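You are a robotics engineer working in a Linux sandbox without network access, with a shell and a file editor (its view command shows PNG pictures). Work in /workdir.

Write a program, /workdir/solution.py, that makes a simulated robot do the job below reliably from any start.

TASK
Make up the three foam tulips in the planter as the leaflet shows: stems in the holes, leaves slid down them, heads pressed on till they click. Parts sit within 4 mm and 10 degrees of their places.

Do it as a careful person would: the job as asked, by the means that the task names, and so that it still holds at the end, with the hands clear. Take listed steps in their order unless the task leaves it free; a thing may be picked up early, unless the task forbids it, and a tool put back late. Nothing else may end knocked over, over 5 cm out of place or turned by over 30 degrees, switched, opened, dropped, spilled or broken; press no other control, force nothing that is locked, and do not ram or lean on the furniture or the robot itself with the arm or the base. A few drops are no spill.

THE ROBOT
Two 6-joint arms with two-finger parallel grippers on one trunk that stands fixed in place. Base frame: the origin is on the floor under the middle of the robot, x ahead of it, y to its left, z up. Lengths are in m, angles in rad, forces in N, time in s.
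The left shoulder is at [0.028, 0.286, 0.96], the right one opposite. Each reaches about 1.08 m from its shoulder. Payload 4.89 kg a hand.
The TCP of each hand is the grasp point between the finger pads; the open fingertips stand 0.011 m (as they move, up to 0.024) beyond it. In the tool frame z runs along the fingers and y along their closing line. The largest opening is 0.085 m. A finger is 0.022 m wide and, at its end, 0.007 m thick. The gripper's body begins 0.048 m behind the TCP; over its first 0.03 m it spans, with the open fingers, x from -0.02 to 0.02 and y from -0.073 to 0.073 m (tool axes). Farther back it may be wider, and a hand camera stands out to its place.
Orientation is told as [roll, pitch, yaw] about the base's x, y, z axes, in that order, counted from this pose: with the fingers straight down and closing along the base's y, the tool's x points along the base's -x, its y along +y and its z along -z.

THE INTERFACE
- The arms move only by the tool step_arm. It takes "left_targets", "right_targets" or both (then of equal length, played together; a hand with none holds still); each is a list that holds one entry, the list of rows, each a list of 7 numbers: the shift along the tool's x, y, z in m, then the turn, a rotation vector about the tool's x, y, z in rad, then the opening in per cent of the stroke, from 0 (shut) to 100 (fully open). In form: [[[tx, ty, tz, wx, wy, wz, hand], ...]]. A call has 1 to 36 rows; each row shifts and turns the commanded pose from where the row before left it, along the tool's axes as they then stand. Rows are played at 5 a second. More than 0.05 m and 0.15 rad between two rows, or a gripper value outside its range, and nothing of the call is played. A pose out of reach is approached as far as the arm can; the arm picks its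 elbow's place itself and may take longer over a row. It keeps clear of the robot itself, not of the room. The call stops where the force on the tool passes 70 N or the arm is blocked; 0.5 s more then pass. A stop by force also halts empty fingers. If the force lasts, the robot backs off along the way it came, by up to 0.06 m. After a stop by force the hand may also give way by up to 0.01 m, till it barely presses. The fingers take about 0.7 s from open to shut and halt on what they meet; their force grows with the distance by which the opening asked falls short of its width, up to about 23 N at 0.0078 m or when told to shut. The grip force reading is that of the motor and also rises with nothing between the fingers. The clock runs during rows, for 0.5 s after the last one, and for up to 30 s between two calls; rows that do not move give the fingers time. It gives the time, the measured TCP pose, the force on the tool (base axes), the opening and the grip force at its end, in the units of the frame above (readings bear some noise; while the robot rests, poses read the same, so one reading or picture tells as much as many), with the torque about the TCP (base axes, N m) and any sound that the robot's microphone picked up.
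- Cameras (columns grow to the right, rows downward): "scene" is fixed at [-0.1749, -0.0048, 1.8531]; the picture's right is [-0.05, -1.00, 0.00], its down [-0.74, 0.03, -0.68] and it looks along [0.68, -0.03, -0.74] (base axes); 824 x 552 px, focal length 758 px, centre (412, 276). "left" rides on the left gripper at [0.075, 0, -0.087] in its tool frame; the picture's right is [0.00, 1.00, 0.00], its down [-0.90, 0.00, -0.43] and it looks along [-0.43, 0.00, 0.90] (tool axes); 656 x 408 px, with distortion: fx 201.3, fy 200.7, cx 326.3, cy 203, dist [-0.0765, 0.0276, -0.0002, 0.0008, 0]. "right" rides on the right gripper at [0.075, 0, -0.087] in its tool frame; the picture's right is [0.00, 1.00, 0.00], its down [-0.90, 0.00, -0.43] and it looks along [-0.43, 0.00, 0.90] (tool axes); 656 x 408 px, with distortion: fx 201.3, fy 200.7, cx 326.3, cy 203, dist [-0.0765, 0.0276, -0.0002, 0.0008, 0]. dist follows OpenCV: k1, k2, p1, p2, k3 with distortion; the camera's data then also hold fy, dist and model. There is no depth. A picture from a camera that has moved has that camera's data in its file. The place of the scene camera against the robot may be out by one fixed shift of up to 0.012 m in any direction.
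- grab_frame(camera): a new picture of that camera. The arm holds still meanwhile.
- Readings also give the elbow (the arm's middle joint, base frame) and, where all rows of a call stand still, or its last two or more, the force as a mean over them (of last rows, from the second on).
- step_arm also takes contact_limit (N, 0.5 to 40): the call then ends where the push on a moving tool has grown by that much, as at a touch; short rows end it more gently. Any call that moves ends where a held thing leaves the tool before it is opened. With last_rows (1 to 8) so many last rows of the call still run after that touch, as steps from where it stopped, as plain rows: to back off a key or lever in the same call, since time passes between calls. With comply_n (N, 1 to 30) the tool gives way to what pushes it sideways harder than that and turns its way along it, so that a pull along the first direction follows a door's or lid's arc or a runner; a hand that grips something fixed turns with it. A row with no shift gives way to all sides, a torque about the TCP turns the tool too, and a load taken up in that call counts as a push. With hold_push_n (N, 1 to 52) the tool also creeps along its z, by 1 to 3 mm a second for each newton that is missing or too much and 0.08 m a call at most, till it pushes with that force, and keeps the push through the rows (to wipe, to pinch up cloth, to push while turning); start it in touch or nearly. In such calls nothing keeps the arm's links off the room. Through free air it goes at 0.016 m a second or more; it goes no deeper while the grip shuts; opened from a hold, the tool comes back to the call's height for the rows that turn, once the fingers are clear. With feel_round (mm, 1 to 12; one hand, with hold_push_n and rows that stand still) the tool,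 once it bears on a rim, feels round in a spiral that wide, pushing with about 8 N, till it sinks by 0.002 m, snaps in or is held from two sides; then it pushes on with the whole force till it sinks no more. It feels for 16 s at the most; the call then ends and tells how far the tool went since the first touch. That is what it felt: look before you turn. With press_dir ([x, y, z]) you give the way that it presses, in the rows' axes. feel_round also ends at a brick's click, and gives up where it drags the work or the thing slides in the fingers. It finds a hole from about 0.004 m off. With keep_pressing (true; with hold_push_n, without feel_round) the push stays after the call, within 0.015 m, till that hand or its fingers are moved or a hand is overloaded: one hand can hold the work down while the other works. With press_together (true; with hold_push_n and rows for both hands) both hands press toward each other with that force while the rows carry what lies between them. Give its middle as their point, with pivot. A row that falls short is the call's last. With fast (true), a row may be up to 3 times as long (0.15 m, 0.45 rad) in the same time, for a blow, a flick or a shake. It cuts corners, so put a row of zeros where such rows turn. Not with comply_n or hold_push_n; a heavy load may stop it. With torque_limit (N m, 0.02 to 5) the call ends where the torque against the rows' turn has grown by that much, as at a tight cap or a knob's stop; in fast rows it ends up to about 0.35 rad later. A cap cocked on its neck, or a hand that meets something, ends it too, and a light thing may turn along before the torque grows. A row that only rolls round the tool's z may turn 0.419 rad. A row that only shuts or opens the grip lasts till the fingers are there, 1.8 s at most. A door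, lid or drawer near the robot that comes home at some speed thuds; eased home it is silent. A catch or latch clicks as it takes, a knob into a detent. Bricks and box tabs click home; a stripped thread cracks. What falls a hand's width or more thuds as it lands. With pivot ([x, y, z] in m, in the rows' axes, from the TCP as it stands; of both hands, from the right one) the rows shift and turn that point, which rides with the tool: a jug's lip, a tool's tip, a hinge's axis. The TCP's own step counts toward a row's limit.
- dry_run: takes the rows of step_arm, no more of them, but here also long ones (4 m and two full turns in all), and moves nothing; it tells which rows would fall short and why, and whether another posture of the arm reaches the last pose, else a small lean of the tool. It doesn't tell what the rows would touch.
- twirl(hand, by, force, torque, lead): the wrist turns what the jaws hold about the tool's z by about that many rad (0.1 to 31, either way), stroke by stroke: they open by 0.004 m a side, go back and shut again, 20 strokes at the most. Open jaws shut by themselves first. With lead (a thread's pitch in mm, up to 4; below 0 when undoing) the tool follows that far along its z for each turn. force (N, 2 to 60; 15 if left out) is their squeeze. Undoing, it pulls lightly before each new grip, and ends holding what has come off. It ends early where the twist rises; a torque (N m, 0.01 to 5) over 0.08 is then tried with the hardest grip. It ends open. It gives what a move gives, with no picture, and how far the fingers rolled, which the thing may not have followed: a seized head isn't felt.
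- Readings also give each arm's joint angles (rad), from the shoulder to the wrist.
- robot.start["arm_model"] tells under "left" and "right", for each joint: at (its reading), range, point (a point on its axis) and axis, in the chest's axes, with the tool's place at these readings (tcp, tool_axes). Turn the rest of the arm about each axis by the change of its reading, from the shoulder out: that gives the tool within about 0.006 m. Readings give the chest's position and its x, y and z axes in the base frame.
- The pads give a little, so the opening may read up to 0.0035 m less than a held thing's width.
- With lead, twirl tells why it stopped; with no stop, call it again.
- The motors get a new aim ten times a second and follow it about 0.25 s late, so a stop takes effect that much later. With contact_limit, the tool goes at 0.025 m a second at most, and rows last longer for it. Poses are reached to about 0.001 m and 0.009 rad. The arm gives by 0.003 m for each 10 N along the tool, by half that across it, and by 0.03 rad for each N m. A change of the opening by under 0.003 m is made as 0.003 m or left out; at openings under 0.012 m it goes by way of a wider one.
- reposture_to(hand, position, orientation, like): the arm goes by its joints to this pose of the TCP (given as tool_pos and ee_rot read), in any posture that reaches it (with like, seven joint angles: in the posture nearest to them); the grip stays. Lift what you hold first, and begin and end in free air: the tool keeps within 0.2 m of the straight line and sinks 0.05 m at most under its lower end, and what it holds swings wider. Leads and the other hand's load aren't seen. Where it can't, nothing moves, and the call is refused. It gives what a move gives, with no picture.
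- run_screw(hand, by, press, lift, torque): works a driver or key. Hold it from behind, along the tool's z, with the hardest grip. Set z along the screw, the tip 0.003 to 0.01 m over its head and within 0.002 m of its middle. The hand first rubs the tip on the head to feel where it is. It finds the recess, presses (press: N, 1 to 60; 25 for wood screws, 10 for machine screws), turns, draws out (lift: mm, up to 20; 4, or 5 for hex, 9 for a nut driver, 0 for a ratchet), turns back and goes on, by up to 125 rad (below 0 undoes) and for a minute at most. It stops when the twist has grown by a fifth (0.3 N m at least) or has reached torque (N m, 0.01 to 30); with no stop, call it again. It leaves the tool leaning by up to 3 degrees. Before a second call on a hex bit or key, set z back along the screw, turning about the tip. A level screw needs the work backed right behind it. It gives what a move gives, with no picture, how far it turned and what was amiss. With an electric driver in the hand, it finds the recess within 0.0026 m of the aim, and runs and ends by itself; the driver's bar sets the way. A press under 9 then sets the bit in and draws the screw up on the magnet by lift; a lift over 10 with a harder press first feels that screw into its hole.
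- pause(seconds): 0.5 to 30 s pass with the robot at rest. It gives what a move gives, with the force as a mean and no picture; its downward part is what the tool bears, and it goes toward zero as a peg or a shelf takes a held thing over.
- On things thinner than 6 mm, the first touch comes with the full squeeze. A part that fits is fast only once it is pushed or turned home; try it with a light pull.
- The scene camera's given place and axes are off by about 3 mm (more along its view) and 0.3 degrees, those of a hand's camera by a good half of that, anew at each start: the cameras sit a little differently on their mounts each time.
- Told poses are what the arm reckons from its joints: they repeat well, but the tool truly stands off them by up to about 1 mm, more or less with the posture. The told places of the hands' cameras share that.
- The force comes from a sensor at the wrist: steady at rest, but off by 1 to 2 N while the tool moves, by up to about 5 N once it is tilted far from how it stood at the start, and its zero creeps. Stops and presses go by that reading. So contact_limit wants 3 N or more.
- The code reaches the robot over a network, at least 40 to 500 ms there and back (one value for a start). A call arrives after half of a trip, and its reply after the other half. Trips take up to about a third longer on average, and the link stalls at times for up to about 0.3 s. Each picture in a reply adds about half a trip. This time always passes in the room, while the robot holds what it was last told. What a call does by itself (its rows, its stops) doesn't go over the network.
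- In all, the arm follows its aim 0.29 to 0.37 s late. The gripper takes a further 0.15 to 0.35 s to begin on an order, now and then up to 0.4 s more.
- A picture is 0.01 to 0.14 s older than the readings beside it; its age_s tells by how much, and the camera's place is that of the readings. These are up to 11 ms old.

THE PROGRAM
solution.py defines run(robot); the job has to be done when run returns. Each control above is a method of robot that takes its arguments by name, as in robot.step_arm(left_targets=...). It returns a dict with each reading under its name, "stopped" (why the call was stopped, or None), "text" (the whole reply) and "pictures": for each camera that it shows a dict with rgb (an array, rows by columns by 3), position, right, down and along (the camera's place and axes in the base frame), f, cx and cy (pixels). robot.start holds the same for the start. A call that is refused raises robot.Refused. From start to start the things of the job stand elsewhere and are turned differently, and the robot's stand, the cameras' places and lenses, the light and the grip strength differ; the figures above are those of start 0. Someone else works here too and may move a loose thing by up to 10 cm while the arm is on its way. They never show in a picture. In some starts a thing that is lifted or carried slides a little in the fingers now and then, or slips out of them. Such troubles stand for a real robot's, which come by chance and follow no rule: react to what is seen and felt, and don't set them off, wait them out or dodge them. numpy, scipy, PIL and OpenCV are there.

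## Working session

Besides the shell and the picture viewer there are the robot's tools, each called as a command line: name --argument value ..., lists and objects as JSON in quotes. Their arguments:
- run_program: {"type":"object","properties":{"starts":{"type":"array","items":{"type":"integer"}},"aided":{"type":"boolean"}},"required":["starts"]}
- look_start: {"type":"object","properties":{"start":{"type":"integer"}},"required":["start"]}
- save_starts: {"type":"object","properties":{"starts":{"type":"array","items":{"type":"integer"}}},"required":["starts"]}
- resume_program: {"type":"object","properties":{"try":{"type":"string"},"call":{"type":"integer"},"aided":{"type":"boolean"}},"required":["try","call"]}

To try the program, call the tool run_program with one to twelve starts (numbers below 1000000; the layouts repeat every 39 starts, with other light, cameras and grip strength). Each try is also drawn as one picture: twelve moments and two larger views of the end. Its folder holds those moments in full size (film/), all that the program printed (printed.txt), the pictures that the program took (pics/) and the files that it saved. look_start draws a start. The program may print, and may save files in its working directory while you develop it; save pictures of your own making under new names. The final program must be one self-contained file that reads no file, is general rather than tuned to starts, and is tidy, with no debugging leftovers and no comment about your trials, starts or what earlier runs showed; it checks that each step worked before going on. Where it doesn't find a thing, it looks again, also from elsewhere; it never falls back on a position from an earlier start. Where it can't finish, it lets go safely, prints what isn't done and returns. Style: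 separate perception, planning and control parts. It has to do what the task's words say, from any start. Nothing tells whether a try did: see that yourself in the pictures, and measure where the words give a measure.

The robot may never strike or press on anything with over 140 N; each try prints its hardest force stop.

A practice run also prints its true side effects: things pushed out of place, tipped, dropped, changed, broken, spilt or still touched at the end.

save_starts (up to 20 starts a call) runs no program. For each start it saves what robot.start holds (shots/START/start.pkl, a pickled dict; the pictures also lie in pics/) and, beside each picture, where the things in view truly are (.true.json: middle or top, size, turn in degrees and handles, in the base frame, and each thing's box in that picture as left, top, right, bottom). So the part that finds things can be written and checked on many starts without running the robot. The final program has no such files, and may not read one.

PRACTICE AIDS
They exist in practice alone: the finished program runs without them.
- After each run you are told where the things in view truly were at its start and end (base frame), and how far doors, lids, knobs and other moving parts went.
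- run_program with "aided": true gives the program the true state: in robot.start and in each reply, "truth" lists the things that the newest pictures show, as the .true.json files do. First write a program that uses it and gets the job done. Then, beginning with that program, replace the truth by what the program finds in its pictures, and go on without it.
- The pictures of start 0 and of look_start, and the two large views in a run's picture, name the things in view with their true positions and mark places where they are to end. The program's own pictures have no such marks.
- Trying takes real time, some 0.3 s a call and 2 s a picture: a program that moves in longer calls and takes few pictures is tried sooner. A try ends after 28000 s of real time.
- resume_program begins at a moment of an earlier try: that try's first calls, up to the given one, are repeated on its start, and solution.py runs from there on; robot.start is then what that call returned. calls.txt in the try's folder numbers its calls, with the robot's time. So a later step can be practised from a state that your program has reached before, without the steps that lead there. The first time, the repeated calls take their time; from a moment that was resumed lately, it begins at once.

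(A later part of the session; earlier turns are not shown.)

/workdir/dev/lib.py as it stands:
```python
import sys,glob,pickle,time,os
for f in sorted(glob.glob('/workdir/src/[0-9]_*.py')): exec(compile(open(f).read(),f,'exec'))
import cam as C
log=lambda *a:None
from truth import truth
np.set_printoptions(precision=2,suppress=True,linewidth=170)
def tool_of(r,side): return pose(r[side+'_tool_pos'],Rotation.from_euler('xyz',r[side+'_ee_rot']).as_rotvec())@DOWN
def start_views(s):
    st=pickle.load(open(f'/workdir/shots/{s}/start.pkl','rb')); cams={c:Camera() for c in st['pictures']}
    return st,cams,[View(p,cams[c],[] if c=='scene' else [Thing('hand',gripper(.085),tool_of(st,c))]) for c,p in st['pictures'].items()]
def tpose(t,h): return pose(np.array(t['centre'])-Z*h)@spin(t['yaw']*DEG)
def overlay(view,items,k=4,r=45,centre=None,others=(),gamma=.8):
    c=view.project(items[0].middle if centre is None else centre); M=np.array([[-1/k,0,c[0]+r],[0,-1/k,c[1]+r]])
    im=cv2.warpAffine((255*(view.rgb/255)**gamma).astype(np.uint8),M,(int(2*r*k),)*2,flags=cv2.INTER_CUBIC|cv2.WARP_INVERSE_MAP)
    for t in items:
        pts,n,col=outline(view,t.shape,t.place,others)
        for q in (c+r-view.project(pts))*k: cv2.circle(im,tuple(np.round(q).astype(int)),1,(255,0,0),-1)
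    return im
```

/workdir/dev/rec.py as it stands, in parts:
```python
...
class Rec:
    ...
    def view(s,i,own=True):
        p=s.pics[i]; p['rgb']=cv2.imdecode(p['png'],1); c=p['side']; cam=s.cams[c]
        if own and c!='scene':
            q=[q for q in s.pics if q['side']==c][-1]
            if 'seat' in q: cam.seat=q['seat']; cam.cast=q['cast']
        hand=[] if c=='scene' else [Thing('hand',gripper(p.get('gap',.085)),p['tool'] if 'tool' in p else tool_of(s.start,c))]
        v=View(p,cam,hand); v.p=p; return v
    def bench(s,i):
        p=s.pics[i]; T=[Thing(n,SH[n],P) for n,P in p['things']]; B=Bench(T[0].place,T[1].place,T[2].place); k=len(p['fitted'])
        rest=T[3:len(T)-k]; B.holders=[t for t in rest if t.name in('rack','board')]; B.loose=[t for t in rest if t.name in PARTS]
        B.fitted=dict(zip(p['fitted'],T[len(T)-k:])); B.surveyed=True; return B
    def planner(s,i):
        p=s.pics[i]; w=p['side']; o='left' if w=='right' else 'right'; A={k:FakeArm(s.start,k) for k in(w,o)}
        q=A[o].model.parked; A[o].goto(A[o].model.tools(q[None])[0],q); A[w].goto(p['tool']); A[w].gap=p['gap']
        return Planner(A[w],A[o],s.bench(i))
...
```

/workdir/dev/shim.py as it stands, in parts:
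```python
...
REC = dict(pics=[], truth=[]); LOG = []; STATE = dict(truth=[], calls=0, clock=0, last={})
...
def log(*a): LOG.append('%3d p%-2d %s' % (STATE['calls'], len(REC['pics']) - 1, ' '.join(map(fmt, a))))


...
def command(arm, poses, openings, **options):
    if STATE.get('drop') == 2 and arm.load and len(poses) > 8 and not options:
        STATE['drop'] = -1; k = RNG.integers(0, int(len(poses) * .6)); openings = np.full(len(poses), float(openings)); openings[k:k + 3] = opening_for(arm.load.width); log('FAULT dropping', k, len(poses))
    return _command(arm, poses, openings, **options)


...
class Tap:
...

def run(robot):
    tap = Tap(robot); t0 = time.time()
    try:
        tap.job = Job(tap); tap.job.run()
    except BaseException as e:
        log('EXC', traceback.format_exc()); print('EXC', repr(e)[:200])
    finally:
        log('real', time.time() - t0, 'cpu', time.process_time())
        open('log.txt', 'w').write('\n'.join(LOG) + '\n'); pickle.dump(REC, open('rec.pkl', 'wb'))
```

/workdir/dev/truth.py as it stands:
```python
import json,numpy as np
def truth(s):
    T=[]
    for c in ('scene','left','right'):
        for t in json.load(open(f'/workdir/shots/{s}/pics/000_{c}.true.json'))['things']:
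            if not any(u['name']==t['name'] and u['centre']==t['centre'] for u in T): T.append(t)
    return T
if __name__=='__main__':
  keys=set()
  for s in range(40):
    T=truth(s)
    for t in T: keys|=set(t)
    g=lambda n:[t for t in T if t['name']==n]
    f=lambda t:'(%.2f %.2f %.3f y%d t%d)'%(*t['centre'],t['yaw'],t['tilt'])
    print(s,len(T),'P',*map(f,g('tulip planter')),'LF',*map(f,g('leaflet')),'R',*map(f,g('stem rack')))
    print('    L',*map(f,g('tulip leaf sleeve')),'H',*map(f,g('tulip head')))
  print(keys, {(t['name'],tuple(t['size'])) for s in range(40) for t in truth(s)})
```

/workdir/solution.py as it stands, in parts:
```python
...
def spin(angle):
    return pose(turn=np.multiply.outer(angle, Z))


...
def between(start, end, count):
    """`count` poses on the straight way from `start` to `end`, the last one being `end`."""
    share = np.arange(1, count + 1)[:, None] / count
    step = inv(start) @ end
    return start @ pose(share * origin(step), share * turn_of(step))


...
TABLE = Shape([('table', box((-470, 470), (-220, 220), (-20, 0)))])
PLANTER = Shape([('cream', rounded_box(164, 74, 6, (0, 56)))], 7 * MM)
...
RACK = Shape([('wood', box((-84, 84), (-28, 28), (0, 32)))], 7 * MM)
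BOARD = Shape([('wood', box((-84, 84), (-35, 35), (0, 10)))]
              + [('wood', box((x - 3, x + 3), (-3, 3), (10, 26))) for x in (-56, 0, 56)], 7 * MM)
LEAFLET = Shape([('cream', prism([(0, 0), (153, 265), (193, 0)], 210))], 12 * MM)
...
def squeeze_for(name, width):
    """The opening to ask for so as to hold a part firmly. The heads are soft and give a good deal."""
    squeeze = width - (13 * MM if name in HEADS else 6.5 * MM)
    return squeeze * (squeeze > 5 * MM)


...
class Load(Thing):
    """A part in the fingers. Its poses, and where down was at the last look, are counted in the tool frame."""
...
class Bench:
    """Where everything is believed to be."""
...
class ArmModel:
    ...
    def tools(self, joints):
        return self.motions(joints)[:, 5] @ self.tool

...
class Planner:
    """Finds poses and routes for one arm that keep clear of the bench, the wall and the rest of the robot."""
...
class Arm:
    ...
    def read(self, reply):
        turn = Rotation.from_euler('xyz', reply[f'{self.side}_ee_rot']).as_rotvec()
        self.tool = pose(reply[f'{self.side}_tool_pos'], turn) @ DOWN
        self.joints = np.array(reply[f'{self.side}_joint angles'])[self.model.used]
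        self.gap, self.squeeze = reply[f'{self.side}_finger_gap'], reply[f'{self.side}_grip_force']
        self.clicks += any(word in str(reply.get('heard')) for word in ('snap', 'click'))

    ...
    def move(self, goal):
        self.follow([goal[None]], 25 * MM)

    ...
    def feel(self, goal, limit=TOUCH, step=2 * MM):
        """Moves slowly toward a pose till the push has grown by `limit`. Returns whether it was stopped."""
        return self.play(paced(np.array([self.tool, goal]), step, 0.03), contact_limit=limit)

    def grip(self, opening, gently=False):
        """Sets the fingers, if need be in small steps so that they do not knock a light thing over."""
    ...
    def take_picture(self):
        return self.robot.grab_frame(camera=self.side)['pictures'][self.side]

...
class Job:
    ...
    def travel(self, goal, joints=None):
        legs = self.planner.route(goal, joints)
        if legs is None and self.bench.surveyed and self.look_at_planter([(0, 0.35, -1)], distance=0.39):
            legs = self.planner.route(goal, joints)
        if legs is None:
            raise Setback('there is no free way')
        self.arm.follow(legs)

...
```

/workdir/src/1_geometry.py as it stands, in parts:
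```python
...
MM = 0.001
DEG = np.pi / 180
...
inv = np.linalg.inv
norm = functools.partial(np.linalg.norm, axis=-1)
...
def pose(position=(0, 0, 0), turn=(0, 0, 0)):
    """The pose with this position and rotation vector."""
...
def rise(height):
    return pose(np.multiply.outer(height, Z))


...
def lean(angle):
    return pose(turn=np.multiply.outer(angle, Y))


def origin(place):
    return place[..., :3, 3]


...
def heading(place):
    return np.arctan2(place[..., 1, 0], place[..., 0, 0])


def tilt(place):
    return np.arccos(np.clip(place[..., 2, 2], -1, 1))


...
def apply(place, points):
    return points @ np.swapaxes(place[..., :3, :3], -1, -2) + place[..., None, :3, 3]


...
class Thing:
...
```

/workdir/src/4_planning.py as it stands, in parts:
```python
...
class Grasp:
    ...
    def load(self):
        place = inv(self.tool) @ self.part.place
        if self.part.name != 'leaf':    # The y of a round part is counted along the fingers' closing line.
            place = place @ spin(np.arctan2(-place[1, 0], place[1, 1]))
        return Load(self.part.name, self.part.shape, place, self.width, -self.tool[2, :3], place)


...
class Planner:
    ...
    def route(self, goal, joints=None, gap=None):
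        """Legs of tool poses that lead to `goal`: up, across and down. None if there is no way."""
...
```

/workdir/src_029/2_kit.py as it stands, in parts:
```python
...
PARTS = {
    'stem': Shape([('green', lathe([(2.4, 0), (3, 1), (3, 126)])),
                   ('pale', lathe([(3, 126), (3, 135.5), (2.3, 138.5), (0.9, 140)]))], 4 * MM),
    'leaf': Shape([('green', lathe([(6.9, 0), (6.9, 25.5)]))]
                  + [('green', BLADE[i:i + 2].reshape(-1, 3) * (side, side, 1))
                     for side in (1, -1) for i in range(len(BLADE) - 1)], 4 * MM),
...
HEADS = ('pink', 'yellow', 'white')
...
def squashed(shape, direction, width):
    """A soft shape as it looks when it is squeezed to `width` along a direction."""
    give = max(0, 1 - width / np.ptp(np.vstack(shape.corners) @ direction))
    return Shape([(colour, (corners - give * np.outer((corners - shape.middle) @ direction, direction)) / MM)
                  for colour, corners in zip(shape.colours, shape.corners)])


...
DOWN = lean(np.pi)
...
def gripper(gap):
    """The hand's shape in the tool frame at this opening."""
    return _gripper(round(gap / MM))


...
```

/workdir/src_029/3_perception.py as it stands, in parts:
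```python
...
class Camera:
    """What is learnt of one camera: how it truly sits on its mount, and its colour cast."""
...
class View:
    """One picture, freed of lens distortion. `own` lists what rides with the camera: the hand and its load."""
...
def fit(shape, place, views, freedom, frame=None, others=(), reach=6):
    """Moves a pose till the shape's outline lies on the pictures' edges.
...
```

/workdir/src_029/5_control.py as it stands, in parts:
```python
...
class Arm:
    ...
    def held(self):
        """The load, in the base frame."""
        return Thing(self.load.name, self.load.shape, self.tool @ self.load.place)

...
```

```bash
cd /workdir && grep -n '^def outline' -A40 src/3_perception.py; grep -n 'def hides' -A16 src/3_perception.py
```

```text
229:def outline(view, shape, place, others):
230-    """Points on the shape's visible colour borders, their outward normals in the picture and their colours."""
231-    points, normals, pieces = [], [], []
232-    for piece, corners in enumerate(shape.corners):
233-        corners = apply(place, corners)
234-        pixels = view.project(corners).clip(-2e3, 2e3)
235-        ring = cv2.convexHull(pixels.astype(np.float32), returnPoints=False).ravel()
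236-        ring = np.append(ring, ring[0])
237-        sides = np.diff(pixels[ring], axis=0)
238-        lengths = np.append(0, np.cumsum(norm(sides)))
239-        marks = np.arange(0.7, lengths[-1], 1.5 + lengths[-1] / 150)
240-        side = sides[np.searchsorted(lengths, marks) - 1]
241-        points.append(np.column_stack([np.interp(marks, lengths, corners[ring, k]) for k in range(3)]))
242-        normals.append(side[:, ::-1] * (1, -1) / norm(side)[:, None])
243-        pieces.append(np.full(len(marks), piece))
244-    points, normals, pieces = map(np.concatenate, (points, normals, pieces))
245-    pixels, local, colours = view.project(points), inv(place), shape.colours[pieces]
246-    eye = apply(local, origin(view.place)[None])[0]
247-    keep = ((pixels > 4) & (pixels < np.subtract(view.size, 5))).all(1)
248-    for offset in (-0.3, 0.8):
249-        hits = shape.hits(eye, view.rays(pixels + offset * normals) @ local[:3, :3].T)
250-        same = np.isfinite(hits.min(1)) & (shape.colours[hits.argmin(1)] == colours)
251-        keep &= same if offset < 0 else ~same
252-    keep[keep] = ~view.hides(points[keep], others)
253-    return points[keep], normals[keep], colours[keep]
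254-
255-
256-def find_edges(view, pixels, normals, colours, reach):
257-    """For each outline point, how far along its normal the picture's edge lies, and how sure that is."""
258-    steps = np.arange(-2 * reach - 6, 2 * reach + 7) / 2
259-    lines = pixels[:, None] + steps[:, None] * normals[:, None]
260-    rgb = sample(view.rgb, lines)
261-    own = np.zeros(lines.shape[:2], np.float32)
262-    for colour in set(colours):
263-        own[colours == colour] = sample(view.colour(colour), lines[colours == colour])
264-
265-    def shifted(values, by):
266-        return values[:, 6 + by:values.shape[1] - 6 + by]
267-
268-    before, slope, after = [norm(shifted(rgb, k + 1) - shifted(rgb, k - 1)) for k in (-1, 0, 1)]
269-    within = np.maximum(shifted(own, -2), np.maximum(shifted(own, -3), shifted(own, -4)))
102:    def hides(self, points, things):
103-        """Which of the points lie behind the own hand or one of the things."""
104-        eye = origin(self.place)
105-        rays = points - eye
106-        hidden = np.zeros(len(points), bool)
107-        for thing in [*things, *self.own]:
108-            nearest = np.clip(rays @ (thing.middle - eye) / (rays * rays).sum(1), 0, 1)[:, None] * rays + eye
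109-            if len(points) and norm(nearest - thing.middle).min() < thing.shape.radius:
110-                local = inv(thing.place)
111-                hits = thing.shape.hits(apply(local, eye[None])[0], rays @ local[:3, :3].T)
112-                hidden |= ((hits > 0) & (hits < 0.995)).any(1)
113-        return hidden
114-
115-
116-def told_pose(picture):
117-    place = pose(picture['position'])
118-    place[:3, :3] = np.column_stack([picture['right'], picture['down'], picture['along']])
```

```bash
cd /workdir && cat > dev/t96.py <<'E'
import sys; sys.path.insert(0,'dev')
from rec import *
from multiprocessing import Pool
S=[s for s in pickle.load(open('dev/held.pkl','rb')) if s[0]['name'] in HEADS]
def mkview(p):
    p=dict(p); p['rgb']=cv2.imdecode(p['png'],1); cam=Camera(); cam.seat=p['seat']; cam.cast=p['cast']
    return View(p,cam,[Thing('hand',gripper(p['gap']),p['tool'])])
def cands(view,part,gap,downs,lengths):
    shape, tool = part.shape, view.own[0].place
    shape = squashed(shape, tool[:3, 1] @ part.place[:3, :3], gap + 0.5 * MM)
    freedom, fits = [2 * MM, 2 * MM, 0.1 * MM] + [1 * DEG] * 3, []
    for L,slide in [(0,0 * Z)] + [(length,length * MM * down) for down in downs for length in lengths if length]:
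        start = pose(slide) @ part.place
        sight = Rotation.align_vectors([origin(start) - origin(view.place)], [Z])[0].as_rotvec()
        place, quality = fit(shape, start, [view], freedom, pose(origin(start), sight), reach=8)
        fits.append((L,quality,norm(origin(place) - origin(start))/MM,place))
    return fits
def one(s):
    f=lambda P:origin(P@rise(.03))
    p0=s[0]; out=[]
    if max(norm(apply(inv(p['tool']),np.array([p['true']['centre']]))[0]-f(p0['prior'])) for p in s)>.05: return []
    down0=-p0['tool'][2,:3]
    for p in s[:5]:
        v=mkview(p); fd=p['tool'][:3,:3]@down0
        part=Thing(p['name'],PARTS[p['name']],p['tool']@p0['prior'])
        tr=apply(inv(p['tool']),np.array([p['true']['centre']]))[0]
        C=cands(v,part,p['gap'],[-Z,fd][:1+(fd[2]>-.94)],range(-9,25,3))
        out.append(dict(id=p['id'],old=(f(inv(p['tool'])@p['held'])-tr)/MM,slid=(tr-f(p0['prior']))/MM,c=[(L,q,d,(f(inv(p['tool'])@P)-tr)/MM) for L,q,d,P in C]))
    return out
with Pool(2) as P: R=P.map(one,S)
pickle.dump(R,open('dev/t96.pkl','wb'))
E
time python dev/t96.py; cat > dev/t97.py <<'E'
import pickle,numpy as np
from numpy.linalg import norm
np.set_printoptions(precision=1,suppress=True,linewidth=200)
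R=[o for s in pickle.load(open('dev/t96.pkl','rb')) for o in s]
sl=np.array([norm(o['slid'])>4.5 for o in R])
def rep(n,E):
    E=np.array(E); h=norm(E[:,:2],axis=1); z=abs(E[:,2])
    print('%-22s'%n,'h',np.percentile(h[~sl],[50,90,97,100]),'z',np.percentile(z[~sl],[50,90,97,100]),' slid: h',np.percentile(h[sl],[50,90,100]),'z',np.percentile(z[sl],[50,90,100]))
print(len(R),sl.sum()); rep('old',[o['old'] for o in R])
for w in (18,12,8,5):
  for up in (.055,.15,9):
    for dn in (.055,.1):
        rep(f'w{w} up{up} dn{dn}',[max(o['c'],key=lambda c:c[1]-c[2]/w-(up if c[0]<0 else dn if c[0]>0 else 0))[3] for o in R])
E
python dev/t97.py
```

```text
501 42
old                    h [1.3 2.2 2.7 3.7] z [1.2 2.2 2.8 4.3]  slid: h [1.5 3.7 4.6] z [1.9 4.7 6.6]
w18 up0.055 dn0.055    h [1.3 2.1 2.4 3.7] z [1.  2.2 2.8 5. ]  slid: h [1.7 4.1 4.7] z [1.9 5.  9. ]
w18 up0.055 dn0.1      h [1.3 2.1 2.4 3.1] z [1.  2.1 2.7 4.3]  slid: h [1.7 4.1 4.7] z [1.9 5.  9. ]
w18 up0.15 dn0.055     h [1.3 2.1 2.4 3.7] z [1.1 2.1 2.7 5. ]  slid: h [1.7 3.8 4.4] z [1.9 5.  6.6]
w18 up0.15 dn0.1       h [1.3 2.1 2.4 3.2] z [1.  2.1 2.6 4.3]  slid: h [1.7 3.8 4.4] z [1.9 5.  6.6]
w18 up9 dn0.055        h [1.3 2.1 2.4 3.7] z [1.1 2.1 2.7 5. ]  slid: h [1.7 3.8 4.4] z [1.9 5.  6.6]
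w18 up9 dn0.1          h [1.3 2.1 2.4 3.2] z [1.  2.1 2.6 4.3]  slid: h [1.7 3.8 4.4] z [1.9 5.  6.6]
w12 up0.055 dn0.055    h [1.3 2.1 2.4 3.2] z [1.1 2.2 2.8 5. ]  slid: h [1.7 3.4 4.7] z [1.8 4.6 9. ]
w12 up0.055 dn0.1      h [1.3 2.1 2.4 3.2] z [1.  2.1 2.7 4.3]  slid: h [1.7 3.4 4.7] z [1.8 4.6 9. ]
w12 up0.15 dn0.055     h [1.3 2.1 2.4 3.2] z [1.1 2.1 2.7 5. ]  slid: h [1.7 3.4 4.7] z [1.8 4.6 8.9]
w12 up0.15 dn0.1       h [1.3 2.1 2.4 3.2] z [1.  2.1 2.6 4.3]  slid: h [1.7 3.4 4.7] z [1.8 4.6 8.9]
w12 up9 dn0.055        h [1.3 2.1 2.4 3.2] z [1.1 2.1 2.7 5. ]  slid: h [1.7 3.4 4.4] z [1.8 4.6 6.6]
w12 up9 dn0.1          h [1.3 2.1 2.4 3.2] z [1.  2.1 2.6 4.3]  slid: h [1.7 3.4 4.4] z [1.8 4.6 6.6]
w8 up0.055 dn0.055     h [1.3 2.1 2.4 3.5] z [1.  2.1 2.8 7.4]  slid: h [1.7 3.4 4.7] z [1.8 3.3 9.3]
w8 up0.055 dn0.1       h [1.3 2.1 2.4 3.5] z [1.  2.1 2.8 7.4]  slid: h [1.7 3.4 4.7] z [1.8 3.3 9.3]
w8 up0.15 dn0.055      h [1.3 2.1 2.4 3.5] z [1.1 2.1 2.8 7.4]  slid: h [1.7 3.4 4.7] z [1.8 3.3 9. ]
w8 up0.15 dn0.1        h [1.3 2.1 2.5 3.5] z [1.  2.1 2.7 7.4]  slid: h [1.7 3.4 4.7] z [1.8 3.3 9. ]
w8 up9 dn0.055         h [1.3 2.1 2.4 3.5] z [1.1 2.1 2.7 7.4]  slid: h [1.7 3.3 4.4] z [1.8 3.3 6.6]
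w8 up9 dn0.1           h [1.3 2.1 2.5 3.5] z [1.  2.1 2.6 7.4]  slid: h [1.7 3.3 4.4] z [1.8 3.3 6.6]
w5 up0.055 dn0.055     h [1.3 2.1 2.5 3.5] z [1.1 2.3 3.3 8.3]  slid: h [1.7 3.4 4.7] z [1.9 3.3 9.3]
w5 up0.055 dn0.1       h [1.3 2.1 2.4 3.5] z [1.  2.2 3.  7.4]  slid: h [1.7 3.4 4.7] z [1.9 3.3 9.3]
w5 up0.15 dn0.055      h [1.3 2.1 2.5 3.5] z [1.1 2.3 3.2 8.3]  slid: h [1.7 3.4 4.7] z [1.9 3.3 9. ]
w5 up0.15 dn0.1        h [1.3 2.1 2.4 3.5] z [1.  2.2 2.8 7.4]  slid: h [1.7 3.4 4.7] z [1.9 3.3 9. ]
w5 up9 dn0.055         h [1.3 2.1 2.4 3.5] z [1.1 2.2 3.  8.3]  slid: h [1.7 3.3 4.4] z [1.9 3.3 6.6]
w5 up9 dn0.1           h [1.3 2.1 2.4 3.5] z [1.1 2.1 2.7 7.4]  slid: h [1.7 3.3 4.4] z [1.9 3.3 6.6]
real	0m29.578s
user	0m55.012s
sys	0m0.641s
```

```bash
cd /workdir && sed -n 160,185p runs/031_start186/calls.txt | cut -c1-150; cat dev/build.sh; cat > dev/t98.py <<'E'
import sys; sys.path.insert(0,'dev')
from rec import *
R=Rec('031_start186')
p=R.pics[51]
for n,P in p['things']: print(n,np.round(origin(P),3),round(heading(P)/DEG))
for i in range(47,54): p=R.pics[i]; print(i,p['call'],np.round(origin(p['tool']),3),round(heading(p['tool'])/DEG),round(tilt(p['tool']@DOWN)/DEG))
E
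python dev/t98.py; cat src/1_geometry.py | sed -n 1,140p
```

```text
160 385.7 s step_arm
161 388.4 s step_arm
162 390.2 s step_arm
163 390.5 s grab_frame
164 393.1 s step_arm
165 394.6 s step_arm
166 398.2 s step_arm
167 398.5 s grab_frame
168 404.1 s step_arm
169 404.5 s grab_frame
170 409.1 s step_arm
171 409.3 s grab_frame
172 414.5 s step_arm
173 414.8 s grab_frame
174 420.0 s step_arm
175 420.3 s grab_frame
176 425.4 s step_arm
177 425.6 s grab_frame
178 434.6 s step_arm
179 436.3 s step_arm
180 436.6 s grab_frame
181 445.7 s step_arm
182 449.8 s step_arm
183 450.0 s grab_frame
184 457.0 s step_arm
185 457.3 s grab_frame
#!/bin/bash
# build.sh final | build.sh [slide drop moved]
cd /workdir
if [ "$1" = final ]; then cat src/[0-9]_*.py | grep -v '#DEBUG' > solution.py
else cat src/[0-9]_*.py dev/shim.py | sed "s/^FAULTS = .*/FAULTS = dict(slide=${1:-0}, drop=${2:-0}, moved=${3:-0})/" > solution.py; fi
python -c "import ast;ast.parse(open('solution.py').read())" && wc -l solution.py
table [ 0.81 -0.07  0.72] -45
leaflet [ 0.86 -0.1   0.72] -47
planter [ 0.86 -0.26  0.72] -145
rack [ 0.93 -0.36  0.72] 35
board [ 0.65 -0.05  0.72] 47
board [0.58 0.02 0.72] 45
yellow [ 0.76 -0.1   0.72] -103
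pink [ 0.79 -0.18  0.72] -119
white [ 0.68 -0.15  0.72] 86
leaf [ 0.72 -0.22  0.72] -81
leaf [0.69 0.1  0.72] 28
stem [ 0.9  -0.23  0.73] -145
stem [ 0.81 -0.29  0.73] -145
stem [ 0.86 -0.26  0.75] -145
47 163 [ 0.79 -0.28  0.95] -83 15
48 167 [ 0.79 -0.28  1.02] -83 15
49 169 [ 0.91 -0.38  0.99] -135 16
50 171 [ 0.83 -0.28  0.99] -105 15
51 173 [ 0.71 -0.16  0.99] -105 15
52 175 [ 0.58 -0.03  0.99] -105 15
53 177 [0.46 0.09 0.99] -105 15
"""Make up three foam tulips in their planter, as the leaflet shows.

The parts of this file, in order: geometry, the kit and the hand, perception,
planning, control, and the job that ties them together. Poses are 4x4 matrices
in the base frame and may be stacked; lengths are in m and angles in rad.
"""
import contextlib
import functools
import itertools
import operator
from dataclasses import dataclass

import cv2
import numpy as np
from scipy.optimize import least_squares
from scipy.spatial import ConvexHull, cKDTree
from scipy.spatial.transform import Rotation

# =============================================================================
# Geometry
# =============================================================================

MM = 0.001
DEG = np.pi / 180
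X, Y, Z = np.eye(3)
inv = np.linalg.inv
norm = functools.partial(np.linalg.norm, axis=-1)
first = operator.itemgetter(0)


def pose(position=(0, 0, 0), turn=(0, 0, 0)):
    """The pose with this position and rotation vector."""
    position, turn = np.broadcast_arrays(np.asarray(position, float), np.asarray(turn, float))
    stack = position.shape[:-1]
    out = np.zeros(stack + (4, 4))
    out[..., :3, :3] = Rotation.from_rotvec(turn.reshape(-1, 3).copy()).as_matrix().reshape(stack + (3, 3))
    out[..., :3, 3] = position
    out[..., 3, 3] = 1
    return out


def rise(height):
    return pose(np.multiply.outer(height, Z))


def spin(angle):
    return pose(turn=np.multiply.outer(angle, Z))


def lean(angle):
    return pose(turn=np.multiply.outer(angle, Y))


def origin(place):
    return place[..., :3, 3]


def axis(place):
    return place[..., :3, 2]


def heading(place):
    return np.arctan2(place[..., 1, 0], place[..., 0, 0])


def tilt(place):
    return np.arccos(np.clip(place[..., 2, 2], -1, 1))


def is_lying(place):
    return tilt(place) > 25 * DEG


def turn_of(place):
    """The rotation vector of a pose."""
    vectors = Rotation.from_matrix(place[..., :3, :3].reshape(-1, 3, 3)).as_rotvec()
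    return vectors.reshape(place.shape[:-2] + (3,))


def at(position, place):
    """A pose turned like `place` that stands at `position`."""
    return pose(position - origin(place)) @ place


def apply(place, points):
    return points @ np.swapaxes(place[..., :3, :3], -1, -2) + place[..., None, :3, 3]


def wrap(angle, period=2 * np.pi):
    return (angle + period / 2) % period - period / 2


def ramp(value, low, high):
    """0 at `low`, rising evenly to 1 at `high`."""
    return np.clip((value - low) / (high - low), 0, 1)


def between(start, end, count):
    """`count` poses on the straight way from `start` to `end`, the last one being `end`."""
    share = np.arange(1, count + 1)[:, None] / count
    step = inv(start) @ end
    return start @ pose(share * origin(step), share * turn_of(step))


def paced(path, step, turn, eased=False):
    """Poses along a path, its first left out, at most `step` and `turn` apart. Eased, they crowd at both ends."""
    moves = inv(path[:-1]) @ path[1:]
    times = np.append(0, np.cumsum(np.maximum(norm(origin(moves)) / step, norm(turn_of(moves)) / turn) + 1e-9))
    marks = np.linspace(0, 1, int(times[-1] * (1.5 if eased else 1)) + 2)[1:]
    marks = times[-1] * (marks ** 2 * (3 - 2 * marks) if eased else marks)
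    index = np.searchsorted(times, marks).clip(1, len(moves)) - 1
    share = ((marks - times[index]) / np.diff(times)[index])[:, None]
    return path[index] @ pose(share * origin(moves[index]), share * turn_of(moves[index]))


class Shape:
    """A rigid body made of convex pieces, each given as (colour, corner points in mm)."""

    def __init__(self, pieces, spacing=5 * MM):
        self.colours = np.array([colour for colour, _ in pieces])
        self.corners = [np.asarray(corners, float) * MM for _, corners in pieces]
        self.hulls = [ConvexHull(corners) for corners in self.corners]
        faces = [np.unique(hull.equations.round(5), axis=0) for hull in self.hulls]
        self.faces = np.vstack(faces)
        self.first_face = np.cumsum([0] + [len(f) for f in faces[:-1]])
        self.spacing = spacing
        points = np.vstack(self.corners)
        self.middle = (points.min(0) + points.max(0)) / 2
        self.radius = norm(points - self.middle).max()

    def cloud(self):
        """Points spread over the surface."""
        points = []
        for hull in self.hulls:
            for triangle in hull.points[hull.simplices]:
                steps = int(1.5 * norm(triangle - np.roll(triangle, 1, 0)).max() / self.spacing) + 1
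                i, j = np.triu_indices(steps + 1)
                points.append(np.column_stack([i, j - i, steps - j]) / steps @ triangle)
        points = np.vstack(points)
```

```bash
cd /workdir && cp solution.py dev/solution_031.py && cat > dev/mkexp.py <<'E'
import sys; sys.path.insert(0,'dev')
from rec import *
R=Rec(sys.argv[1]); p=R.pics[int(sys.argv[2])]
def plain(x):
    if isinstance(x,dict): return {k:plain(v) for k,v in x.items()}
    if isinstance(x,(list,tuple)): return [plain(v) for v in x]
    if isinstance(x,np.ndarray): return x.tolist()
    if isinstance(x,np.generic): return x.item()
    return x
st={k:plain(v) for k,v in R.start.items() if k not in('truth','text')}
D=dict(start=st,things=plain(p['things']),fitted=plain(p['fitted']),load=plain(p.get('load')),seat=plain(p['seat']),cast=plain(p['cast']),side=p['side'])
src=''.join(open(f).read() for f in sorted(glob.glob('src/[0-9]_*.py')))+open('dev/shim.py').read()
open('solution.py','w').write(src+'\nD='+repr(D)+'''
def run(robot):
    now=robot.start; robot.start={**D['start'],**now}
    tap=Tap(robot); t0=time.time()
    try:
        job=tap.job=Job(tap)
        SH={'table':TABLE,'leaflet':LEAFLET,'planter':PLANTER,'rack':RACK,'board':BOARD,**PARTS}
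        T=[Thing(n,SH[n],np.array(P)) for n,P in D['things']]; B=job.bench=Bench(T[0].place,T[1].place,T[2].place); k=len(D['fitted'])
        rest=T[3:len(T)-k]; B.holders=[t for t in rest if t.name in('rack','board')]; B.loose=[t for t in rest if t.name in PARTS]
        B.fitted=dict(zip(map(tuple,D['fitted']),T[len(T)-k:])); B.surveyed=True
        arm,=[a for a in job.arms if a.side==D['side']]; other,=[a for a in job.arms if a is not arm]
        q=other.model.parked; other.tool,other.joints=other.model.tools(q[None])[0],q
        job.arm,job.planner=arm,Planner(arm,other,B); arm.camera.seat=np.array(D['seat']); arm.camera.cast=np.array(D['cast']); arm.calibrated=True
        if D['load']:
            n,P,w=D['load']; P=np.array(P); arm.load=Load(n,PARTS[n],P,w,Z,P); arm.opening=squeeze_for(n,w)
        experiment(job)
    except BaseException as e:
        log('EXC', traceback.format_exc()); print('EXC', traceback.format_exc())
    finally:
        open('log.txt', 'w').write('\\n'.join(LOG) + '\\n'); pickle.dump(REC, open('rec.pkl', 'wb'))
'''+open(sys.argv[3]).read())
E
cat > dev/exp1.py <<'E'
def where(job,tag):
    job.arm.take_picture(); tool=job.arm.tool
    T=[t for t in REC['pics'][-1]['truth'] if 'leaf sleeve' in t['name']]
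    t=min(T,key=lambda t:norm(np.subtract(t['centre'],origin(tool))))
    print(tag,np.round(apply(inv(tool),np.array([t['centre']]))[0]*1e3),t['tilt'],t['centre'],'gap',job.arm.gap)
def experiment(job):
    arm=job.arm
    spot=origin(job.bench.table.place@pose([-.37,-.05,0]))
    tool=pose(spot+.12*Z)@spin(45*DEG+np.pi)@DOWN
    tool=pose(spot+.12*Z)@spin(-105*DEG+np.pi)@DOWN
    job.travel(tool); where(job,'above'); arm.load=None
    arm.grip(.07); where(job,'open')
    arm.move(rise(-.055)@tool)
    print('touch',arm.feel(rise(-.105)@tool,step=2*MM),origin(arm.tool)); where(job,'touch')
    print(arm.command(between(arm.tool,arm.tool@pose([.045,0,0]),15),arm.opening,hold_push_n=4),origin(arm.tool)); where(job,'wiped')
    arm.move(rise(.08)@arm.tool); where(job,'lifted')
E
python dev/mkexp.py 031_start186 53 dev/exp1.py
```

```text
(no output)
```

resume_program --try "031_start186" --call 177 --aided true

```text
start 186: the program ran to its end; ended at 446 s after 11 calls; force stops 0; side effects: leaves is still touched; picture: runs/032_start186/film.png
truly, at the start (base frame, m): tulip planter middle [0.855, -0.263, 0.749], turned -145.0 degrees; tulip stem middle [0.884, -0.395, 0.796], turned -56.0 degrees; tulip stem middle [0.935, -0.361, 0.796], turned -56.0 degrees; tulip stem middle [0.987, -0.326, 0.796], turned -56.0 degrees; tulip leaf sleeve middle [0.685, 0.097, 0.757], turned -153.0 degrees; tulip leaf sleeve middle [0.558, 0.162, 0.757], turned 90.0 degrees; tulip leaf sleeve middle [0.715, -0.221, 0.757], turned -81.0 degrees; tulip head middle [0.784, -0.178, 0.75], turned -63.0 degrees; tulip head middle [0.756, -0.102, 0.75], turned -68.0 degrees; tulip head middle [0.68, -0.156, 0.75], turned -61.0 degrees; leaf board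 middle [0.577, 0.026, 0.733], turned -45.0 degrees; flower board middle [0.651, -0.049, 0.73], turned -45.0 degrees
truly, at the end (base frame, m): tulip planter middle [0.856, -0.264, 0.749], turned -145.0 degrees; tulip stem middle [0.896, -0.236, 0.798], turned -40.0 degrees; tulip stem middle [0.815, -0.293, 0.798], turned -56.0 degrees; tulip stem middle [0.853, -0.265, 0.818], turned -32.0 degrees; tulip leaf sleeve middle [0.685, 0.097, 0.757], turned -153.0 degrees; tulip leaf sleeve middle [0.526, 0.107, 0.833], turned 74.0 degrees; tulip leaf sleeve middle [0.715, -0.221, 0.757], turned -81.0 degrees; tulip head middle [0.784, -0.178, 0.75], turned -63.0 degrees; tulip head middle [0.756, -0.102, 0.75], turned -68.0 degrees; tulip head middle [0.68, -0.156, 0.75], turned -61.0 degrees; leaf board middle [0.577, 0.026, 0.733], turned -45.0 degrees; flower board middle [0.651, -0.049, 0.73], turned -45.0 degrees
above [ 1. -1. 19.] 16 [0.508, 0.157, 0.82] gap 0.0144
open [  0. -30.  11.] 16 [0.536, 0.15, 0.828] gap 0.0707
touch True [0.5088 0.1587 0.7691]
touch [  0. -29.  11.] 16 [0.537, 0.151, 0.758] gap 0.0707
None [0.4976 0.1154 0.7655]
wiped [ -0. -25.   9.] 23 [0.522, 0.109, 0.757] gap 0.071
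lifted [  0. -30.  11.] 16 [0.526, 0.107, 0.834] gap 0.0707
```

```bash
cd /workdir && cat > dev/exp1.py <<'E'
def where(job,tag):
    job.arm.take_picture(); tool=job.arm.tool
    T=[t for t in REC['pics'][-1]['truth'] if 'leaf sleeve' in t['name']]
    t=min(T,key=lambda t:norm(np.subtract(t['centre'],origin(tool))))
    print(tag,np.round(apply(inv(tool),np.array([t['centre']]))[0]*1e3),t['tilt'],t['centre'],'gap',job.arm.gap, 'tips',round(apply(tool,np.vstack(gripper(job.arm.gap).corners))[:,2].min()-.72,4),LOG[-1][LOG[-1].find('F'):][:20])
def experiment(job):
    arm=job.arm
    spot=origin(job.bench.table.place@pose([-.37,-.02,0]))
    tool=pose(spot+.12*Z)@spin(45*DEG+np.pi)@DOWN@lean(45*DEG)
    print(tool)
    job.travel(tool); where(job,'above'); arm.load=None
    arm.grip(.07); where(job,'open')
    arm.move(rise(-.055)@tool)
    low=rise(.722-apply(tool,np.vstack(gripper(arm.gap).corners))[:,2].min())@tool
    for f in (3.5,4,5,6):
        print('touch',arm.feel(low,f,step=1.5*MM),origin(arm.tool)); where(job,'touch')
    arm.feel(pose(-.05*job.bench.table.place[:3,1])@arm.tool,20,3*MM); where(job,'wiped')
    arm.move(rise(.08)@arm.tool); where(job,'lifted')
E
python dev/mkexp.py 031_start186 53 dev/exp1.py
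```

```text
(no output)
```

resume_program --try "031_start186" --call 177 --aided true

```text
start 186: the program ran to its end; ended at 438 s after 4 calls; force stops 0; side effects: leaves is still touched; picture: runs/033_start186/film.png
truly, at the start (base frame, m): tulip planter middle [0.855, -0.263, 0.749], turned -145.0 degrees; tulip stem middle [0.884, -0.395, 0.796], turned -56.0 degrees; tulip stem middle [0.935, -0.361, 0.796], turned -56.0 degrees; tulip stem middle [0.987, -0.326, 0.796], turned -56.0 degrees; tulip leaf sleeve middle [0.685, 0.097, 0.757], turned -153.0 degrees; tulip leaf sleeve middle [0.558, 0.162, 0.757], turned 90.0 degrees; tulip leaf sleeve middle [0.715, -0.221, 0.757], turned -81.0 degrees; tulip head middle [0.784, -0.178, 0.75], turned -63.0 degrees; tulip head middle [0.756, -0.102, 0.75], turned -68.0 degrees; tulip head middle [0.68, -0.156, 0.75], turned -61.0 degrees; leaf board middle [0.577, 0.026, 0.733], turned -45.0 degrees; flower board middle [0.651, -0.049, 0.73], turned -45.0 degrees
truly, at the end (base frame, m): tulip planter middle [0.856, -0.264, 0.749], turned -145.0 degrees; tulip stem middle [0.896, -0.236, 0.798], turned -40.0 degrees; tulip stem middle [0.815, -0.293, 0.798], turned -56.0 degrees; tulip stem middle [0.853, -0.265, 0.818], turned -32.0 degrees; tulip leaf sleeve middle [0.685, 0.097, 0.757], turned -153.0 degrees; tulip leaf sleeve middle [0.822, -0.231, 1.043], turned -46.0 degrees; tulip leaf sleeve middle [0.715, -0.221, 0.757], turned -81.0 degrees; tulip head middle [0.784, -0.178, 0.75], turned -63.0 degrees; tulip head middle [0.756, -0.102, 0.75], turned -68.0 degrees; tulip head middle [0.68, -0.156, 0.75], turned -61.0 degrees; leaflet middle [0.926, -0.037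, 0.853], turned -46.0 degrees; stem rack middle [0.934, -0.36, 0.736], turned -56.0 degrees; flower board middle [0.651, -0.049, 0.73], turned -45.0 degrees
[[ 0.5         0.70710678  0.5         0.529459  ]
 [ 0.5        -0.70710678  0.5         0.17977132]
 [ 0.70710678  0.         -0.70710678  0.84      ]
 [ 0.          0.          0.          1.        ]]
EXC Traceback (most recent call last):
  File "solution.py", line 2342, in run
    experiment(job)
    ~~~~~~~~~~^^^^^
  File "solution.py", line 2357, in experiment
    job.travel(tool); where(job,'above'); arm.load=None
    ~~~~~~~~~~^^^^^^
  File "solution.py", line 1598, in travel
    raise Setback('there is no free way')
<run_path>.Setback: there is no free way
```

```bash
cd /workdir && python - <<'E'
s=open('dev/exp1.py').read()
s=s.replace("""    tool=pose(spot+.12*Z)@spin(45*DEG+np.pi)@DOWN@lean(45*DEG)
""","""    for u,v,h in itertools.product((-.37,-.33,.38),(-.02,-.08,.05),(90,120,150,60,180,30,0)):
        spot=origin(job.bench.table.place@pose([u,v,0])); d=spin(heading(job.bench.table.place)+h*DEG)
        tool=pose(spot+.12*Z)@d@spin(np.pi)@DOWN@lean(45*DEG)
        if job.planner.route(tool) and job.planner.route(rise(-.05)@tool): print(u,v,h); break
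""").replace("-.05*job.bench.table.place[:3,1]","-.05*d[:3,0]")
open('dev/exp1.py','w').write(s)
E
python dev/mkexp.py 031_start186 53 dev/exp1.py
```

```text
(no output)
```

resume_program --try "031_start186" --call 177 --aided true

```text
start 186: the program ran to its end; ended at 463 s after 18 calls; force stops 0; side effects: leaves is still touched; picture: runs/034_start186/film.png
truly, at the start (base frame, m): tulip planter middle [0.855, -0.263, 0.749], turned -145.0 degrees; tulip stem middle [0.884, -0.395, 0.796], turned -56.0 degrees; tulip stem middle [0.935, -0.361, 0.796], turned -56.0 degrees; tulip stem middle [0.987, -0.326, 0.796], turned -56.0 degrees; tulip leaf sleeve middle [0.685, 0.097, 0.757], turned -153.0 degrees; tulip leaf sleeve middle [0.558, 0.162, 0.757], turned 90.0 degrees; tulip leaf sleeve middle [0.715, -0.221, 0.757], turned -81.0 degrees; tulip head middle [0.784, -0.178, 0.75], turned -63.0 degrees; tulip head middle [0.756, -0.102, 0.75], turned -68.0 degrees; tulip head middle [0.68, -0.156, 0.75], turned -61.0 degrees; leaf board middle [0.577, 0.026, 0.733], turned -45.0 degrees; flower board middle [0.651, -0.049, 0.73], turned -45.0 degrees
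truly, at the end (base frame, m): tulip planter middle [0.856, -0.264, 0.749], turned -145.0 degrees; tulip stem middle [0.896, -0.236, 0.798], turned -40.0 degrees; tulip stem middle [0.815, -0.293, 0.798], turned -56.0 degrees; tulip stem middle [0.853, -0.265, 0.818], turned -32.0 degrees; tulip leaf sleeve middle [0.685, 0.097, 0.757], turned -153.0 degrees; tulip leaf sleeve middle [0.49, 0.147, 0.833], turned -106.0 degrees; tulip leaf sleeve middle [0.715, -0.221, 0.757], turned -81.0 degrees; tulip head middle [0.784, -0.178, 0.75], turned -63.0 degrees; tulip head middle [0.756, -0.102, 0.75], turned -68.0 degrees; tulip head middle [0.68, -0.156, 0.75], turned -61.0 degrees; leaf board middle [0.577, 0.026, 0.733], turned -45.0 degrees; flower board middle [0.651, -0.049, 0.73], turned -45.0 degrees; leaflet middle [0.926, -0.037, 0.853], turned -46.0 degrees
-0.37 -0.02 120
[[ 0.1830127   0.96592583  0.1830127   0.529459  ]
 [ 0.6830127  -0.25881905  0.6830127   0.17977132]
 [ 0.70710678  0.         -0.70710678  0.84      ]
 [ 0.          0.          0.          1.        ]]
above [-0. -1. 19.] 40 [0.533, 0.193, 0.826] gap 0.0144 tips 0.0951 F [1.0 0.7 -0.1] gap
open [ -0. -29.  11.] 40 [0.504, 0.195, 0.832] gap 0.0707 tips 0.1009 F [1.0 0.6 0.0] gap 
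touch True [0.5294 0.1802 0.7612]
touch [ -1. -29.  11.] 40 [0.503, 0.195, 0.753] gap 0.0707 tips 0.022 F [1.0 0.8 1.9] gap 
touch True [0.5289 0.1805 0.761 ]
touch [  0. -29.  12.] 40 [0.503, 0.196, 0.753] gap 0.0707 tips 0.0218 F [1.6 0.5 1.5] gap 
touch True [0.5288 0.1802 0.7609]
touch [ -0. -29.  11.] 40 [0.503, 0.195, 0.753] gap 0.0707 tips 0.0217 F [1.2 0.6 2.1] gap 
touch True [0.5289 0.1802 0.761 ]
touch [ -0. -29.  11.] 40 [0.503, 0.195, 0.753] gap 0.0707 tips 0.0218 F [0.8 0.0 2.0] gap 
wiped [  0. -30.  12.] 40 [0.489, 0.147, 0.753] gap 0.0707 tips 0.022 F [2.1 3.1 4.0] gap 
lifted [  0. -29.  11.] 39 [0.49, 0.147, 0.833] gap 0.0707 tips 0.1016 F [1.5 1.7 0.0] gap
```

```bash
cd /workdir && sed -i 's/for f in (3.5,4,5,6)/for f in (10,18,30)/' dev/exp1.py && python dev/mkexp.py 031_start186 53 dev/exp1.py
```

```text
(no output)
```

resume_program --try "031_start186" --call 177 --aided true

```text
start 186: the program ran to its end; ended at 465 s after 16 calls; force stops 0; side effects: leaves is still touched; picture: runs/035_start186/film.png
truly, at the start (base frame, m): tulip planter middle [0.855, -0.263, 0.749], turned -145.0 degrees; tulip stem middle [0.884, -0.395, 0.796], turned -56.0 degrees; tulip stem middle [0.935, -0.361, 0.796], turned -56.0 degrees; tulip stem middle [0.987, -0.326, 0.796], turned -56.0 degrees; tulip leaf sleeve middle [0.685, 0.097, 0.757], turned -153.0 degrees; tulip leaf sleeve middle [0.558, 0.162, 0.757], turned 90.0 degrees; tulip leaf sleeve middle [0.715, -0.221, 0.757], turned -81.0 degrees; tulip head middle [0.784, -0.178, 0.75], turned -63.0 degrees; tulip head middle [0.756, -0.102, 0.75], turned -68.0 degrees; tulip head middle [0.68, -0.156, 0.75], turned -61.0 degrees; leaf board middle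 [0.577, 0.026, 0.733], turned -45.0 degrees; flower board middle [0.651, -0.049, 0.73], turned -45.0 degrees
truly, at the end (base frame, m): tulip planter middle [0.856, -0.264, 0.749], turned -145.0 degrees; tulip stem middle [0.896, -0.236, 0.798], turned -40.0 degrees; tulip stem middle [0.815, -0.293, 0.798], turned -56.0 degrees; tulip stem middle [0.853, -0.265, 0.818], turned -32.0 degrees; tulip leaf sleeve middle [0.685, 0.097, 0.757], turned -153.0 degrees; tulip leaf sleeve middle [0.488, 0.149, 0.828], turned -103.0 degrees; tulip leaf sleeve middle [0.715, -0.221, 0.757], turned -81.0 degrees; tulip head middle [0.784, -0.178, 0.75], turned -63.0 degrees; tulip head middle [0.756, -0.102, 0.75], turned -68.0 degrees; tulip head middle [0.68, -0.156, 0.75], turned -61.0 degrees; leaf board middle [0.577, 0.026, 0.733], turned -45.0 degrees; flower board middle [0.651, -0.049, 0.73], turned -45.0 degrees; leaflet middle [0.926, -0.037, 0.853], turned -46.0 degrees
-0.37 -0.02 120
[[ 0.1830127   0.96592583  0.1830127   0.529459  ]
 [ 0.6830127  -0.25881905  0.6830127   0.17977132]
 [ 0.70710678  0.         -0.70710678  0.84      ]
 [ 0.          0.          0.          1.        ]]
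above [ 1. -1. 20.] 40 [0.532, 0.194, 0.827] gap 0.0144 tips 0.0955 F [1.3 0.6 -0.1] gap
open [  0. -29.  11.] 39 [0.503, 0.195, 0.833] gap 0.0707 tips 0.1015 F [1.8 0.6 0.4] gap 
touch True [0.529  0.18   0.7608]
touch [ -0. -29.  11.] 40 [0.503, 0.195, 0.753] gap 0.0707 tips 0.0215 F [0.4 0.8 2.9] gap 
touch True [0.5289 0.1798 0.7598]
touch [ -0. -29.  10.] 41 [0.503, 0.194, 0.753] gap 0.071 tips 0.0203 F [0.8 0.3 4.7] gap 
touch True [0.5274 0.1808 0.7557]
touch [ -0. -27.   8.] 47 [0.503, 0.193, 0.75] gap 0.0718 tips 0.0166 F [-0.6 -0.1 5.5] ga
wiped [  0. -28.   9.] 47 [0.49, 0.147, 0.751] gap 0.071 tips 0.0171 F [1.6 4.3 6.0] gap 
lifted [  0. -30.  11.] 46 [0.488, 0.149, 0.828] gap 0.0707 tips 0.0956 F [1.2 0.9 -1.0] gap
```

```bash
cd /workdir && cat > dev/exp1.py <<'E'
def where(job,tag):
    job.arm.take_picture(); tool=job.arm.tool
    T=[t for t in REC['pics'][-1]['truth'] if 'leaf sleeve' in t['name']]
    t=min(T,key=lambda t:norm(np.subtract(t['centre'],origin(tool))))
    print(tag,np.round(apply(inv(tool),np.array([t['centre']]))[0]*1e3),t['tilt'],t['centre'],'gap',job.arm.gap, 'tips',round(apply(tool,np.vstack(gripper(job.arm.gap).corners))[:,2].min()-.72,4),LOG[-1][LOG[-1].find('F'):][:20])
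def experiment(job):
    arm=job.arm
    for u,v,h in itertools.product((-.37,-.33,.38),(-.02,-.08,.05),(180,150,210,120,90,60,30,0)):
        spot=origin(job.bench.table.place@pose([u,v,0])); d=spin(heading(job.bench.table.place)+h*DEG)
        tool=pose(spot+.12*Z)@d@spin(np.pi)@DOWN@pose(turn=SIGN*40*DEG*X)
        if job.planner.route(tool) and job.planner.route(rise(-.05)@tool): print(u,v,h); break
    print(tool)
    job.travel(tool); where(job,'above'); arm.load=None
    arm.grip(.026); where(job,'open')
    arm.move(rise(-.05)@tool)
    low=rise(.722-apply(tool,np.vstack(gripper(arm.gap).corners))[:,2].min())@tool
    for f in (5,10,18,30):
        print('touch',arm.feel(low,f,step=1.5*MM),origin(arm.tool)); where(job,'touch')
    arm.grip(.06)
    arm.move(rise(.08)@arm.tool); where(job,'lifted')
SIGN=1
E
python -c "
import sys; sys.path.insert(0,'dev')
from lib import *
print((DOWN@pose(turn=40*DEG*X))[:3,1])"; python dev/mkexp.py 031_start186 53 dev/exp1.py
```

```text
[ 0.    0.77 -0.64]
```

resume_program --try "031_start186" --call 177 --aided true

```text
start 186: the program ran to its end; ended at 438 s after 2 calls; force stops 0; side effects: leaves is still touched; picture: runs/036_start186/film.png
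truly, at the start (base frame, m): tulip planter middle [0.855, -0.263, 0.749], turned -145.0 degrees; tulip stem middle [0.884, -0.395, 0.796], turned -56.0 degrees; tulip stem middle [0.935, -0.361, 0.796], turned -56.0 degrees; tulip stem middle [0.987, -0.326, 0.796], turned -56.0 degrees; tulip leaf sleeve middle [0.685, 0.097, 0.757], turned -153.0 degrees; tulip leaf sleeve middle [0.558, 0.162, 0.757], turned 90.0 degrees; tulip leaf sleeve middle [0.715, -0.221, 0.757], turned -81.0 degrees; tulip head middle [0.784, -0.178, 0.75], turned -63.0 degrees; tulip head middle [0.756, -0.102, 0.75], turned -68.0 degrees; tulip head middle [0.68, -0.156, 0.75], turned -61.0 degrees; leaf board middle [0.577, 0.026, 0.733], turned -45.0 degrees; flower board middle [0.651, -0.049, 0.73], turned -45.0 degrees
truly, at the end (base frame, m): tulip planter middle [0.856, -0.264, 0.749], turned -145.0 degrees; tulip stem middle [0.896, -0.236, 0.798], turned -40.0 degrees; tulip stem middle [0.815, -0.293, 0.798], turned -56.0 degrees; tulip stem middle [0.853, -0.265, 0.818], turned -32.0 degrees; tulip leaf sleeve middle [0.685, 0.097, 0.757], turned -153.0 degrees; tulip leaf sleeve middle [0.496, 0.139, 0.909], turned -41.0 degrees; tulip leaf sleeve middle [0.715, -0.221, 0.757], turned -81.0 degrees; tulip head middle [0.784, -0.178, 0.75], turned -63.0 degrees; tulip head middle [0.756, -0.102, 0.75], turned -68.0 degrees; tulip head middle [0.68, -0.156, 0.75], turned -61.0 degrees; leaf board middle [0.577, 0.026, 0.733], turned -45.0 degrees; flower board middle [0.651, -0.049, 0.73], turned -45.0 degrees
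-0.37 -0.02 180
[[-7.07106781e-01  5.41675220e-01 -4.54519478e-01  5.29459004e-01]
 [ 7.07106781e-01  5.41675220e-01 -4.54519478e-01  1.79771323e-01]
 [-1.22464680e-16 -6.42787610e-01 -7.66044443e-01  8.40000000e-01]
 [ 0.00000000e+00  0.00000000e+00  0.00000000e+00  1.00000000e+00]]
EXC Traceback (most recent call last):
  File "solution.py", line 2342, in run
    experiment(job)
    ~~~~~~~~~~^^^^^
  File "solution.py", line 2359, in experiment
    job.travel(tool); where(job,'above'); arm.load=None
    ~~~~~~~~~~^^^^^^
  File "solution.py", line 1599, in travel
    self.arm.follow(legs)
    ~~~~~~~~~~~~~~~^^^^^^
  File "solution.py", line 1503, in follow
    raise Setback(f'the {self.side} arm fell short of its goal')
<run_path>.Setback: the right arm fell short of its goal
```

```bash
cd /workdir && cat runs/036_start186/log.txt | cut -c1-700 | head -5; sed -i 's/for u,v,h in itertools.product((-.37,-.33,.38),(-.02,-.08,.05),(180,150,210,120,90,60,30,0))/for u,v,h in itertools.product((-.35,-.33,.38),(-.06,-.08,.05),(0,30,-30,60,120,90))/' dev/exp1.py; python dev/mkexp.py 031_start186 53 dev/exp1.py
```

```text
  1 p0      mv 36  e [-0.8 -0.7 -0.0] 0.44 F [-1.5 -0.3 -1.0] gap 14.40 4.70 t 434.20  
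  2 p0      mv 19  e [-24.4 -31.0 83.2] 0.57 F [-1.4 -0.5 -0.4] gap 14.40 5.10 t 437.50   right q [0.7 1.3 0.0 0.6 1.6 1.5] clock: 437.5
left_tool_pos: [0.1518, 0.6719, 1.4414]
left_ee_rot: [-0.002, -0.002, 1.744]
left_wrist_force: [0.7, 0.0, -0.5]
```

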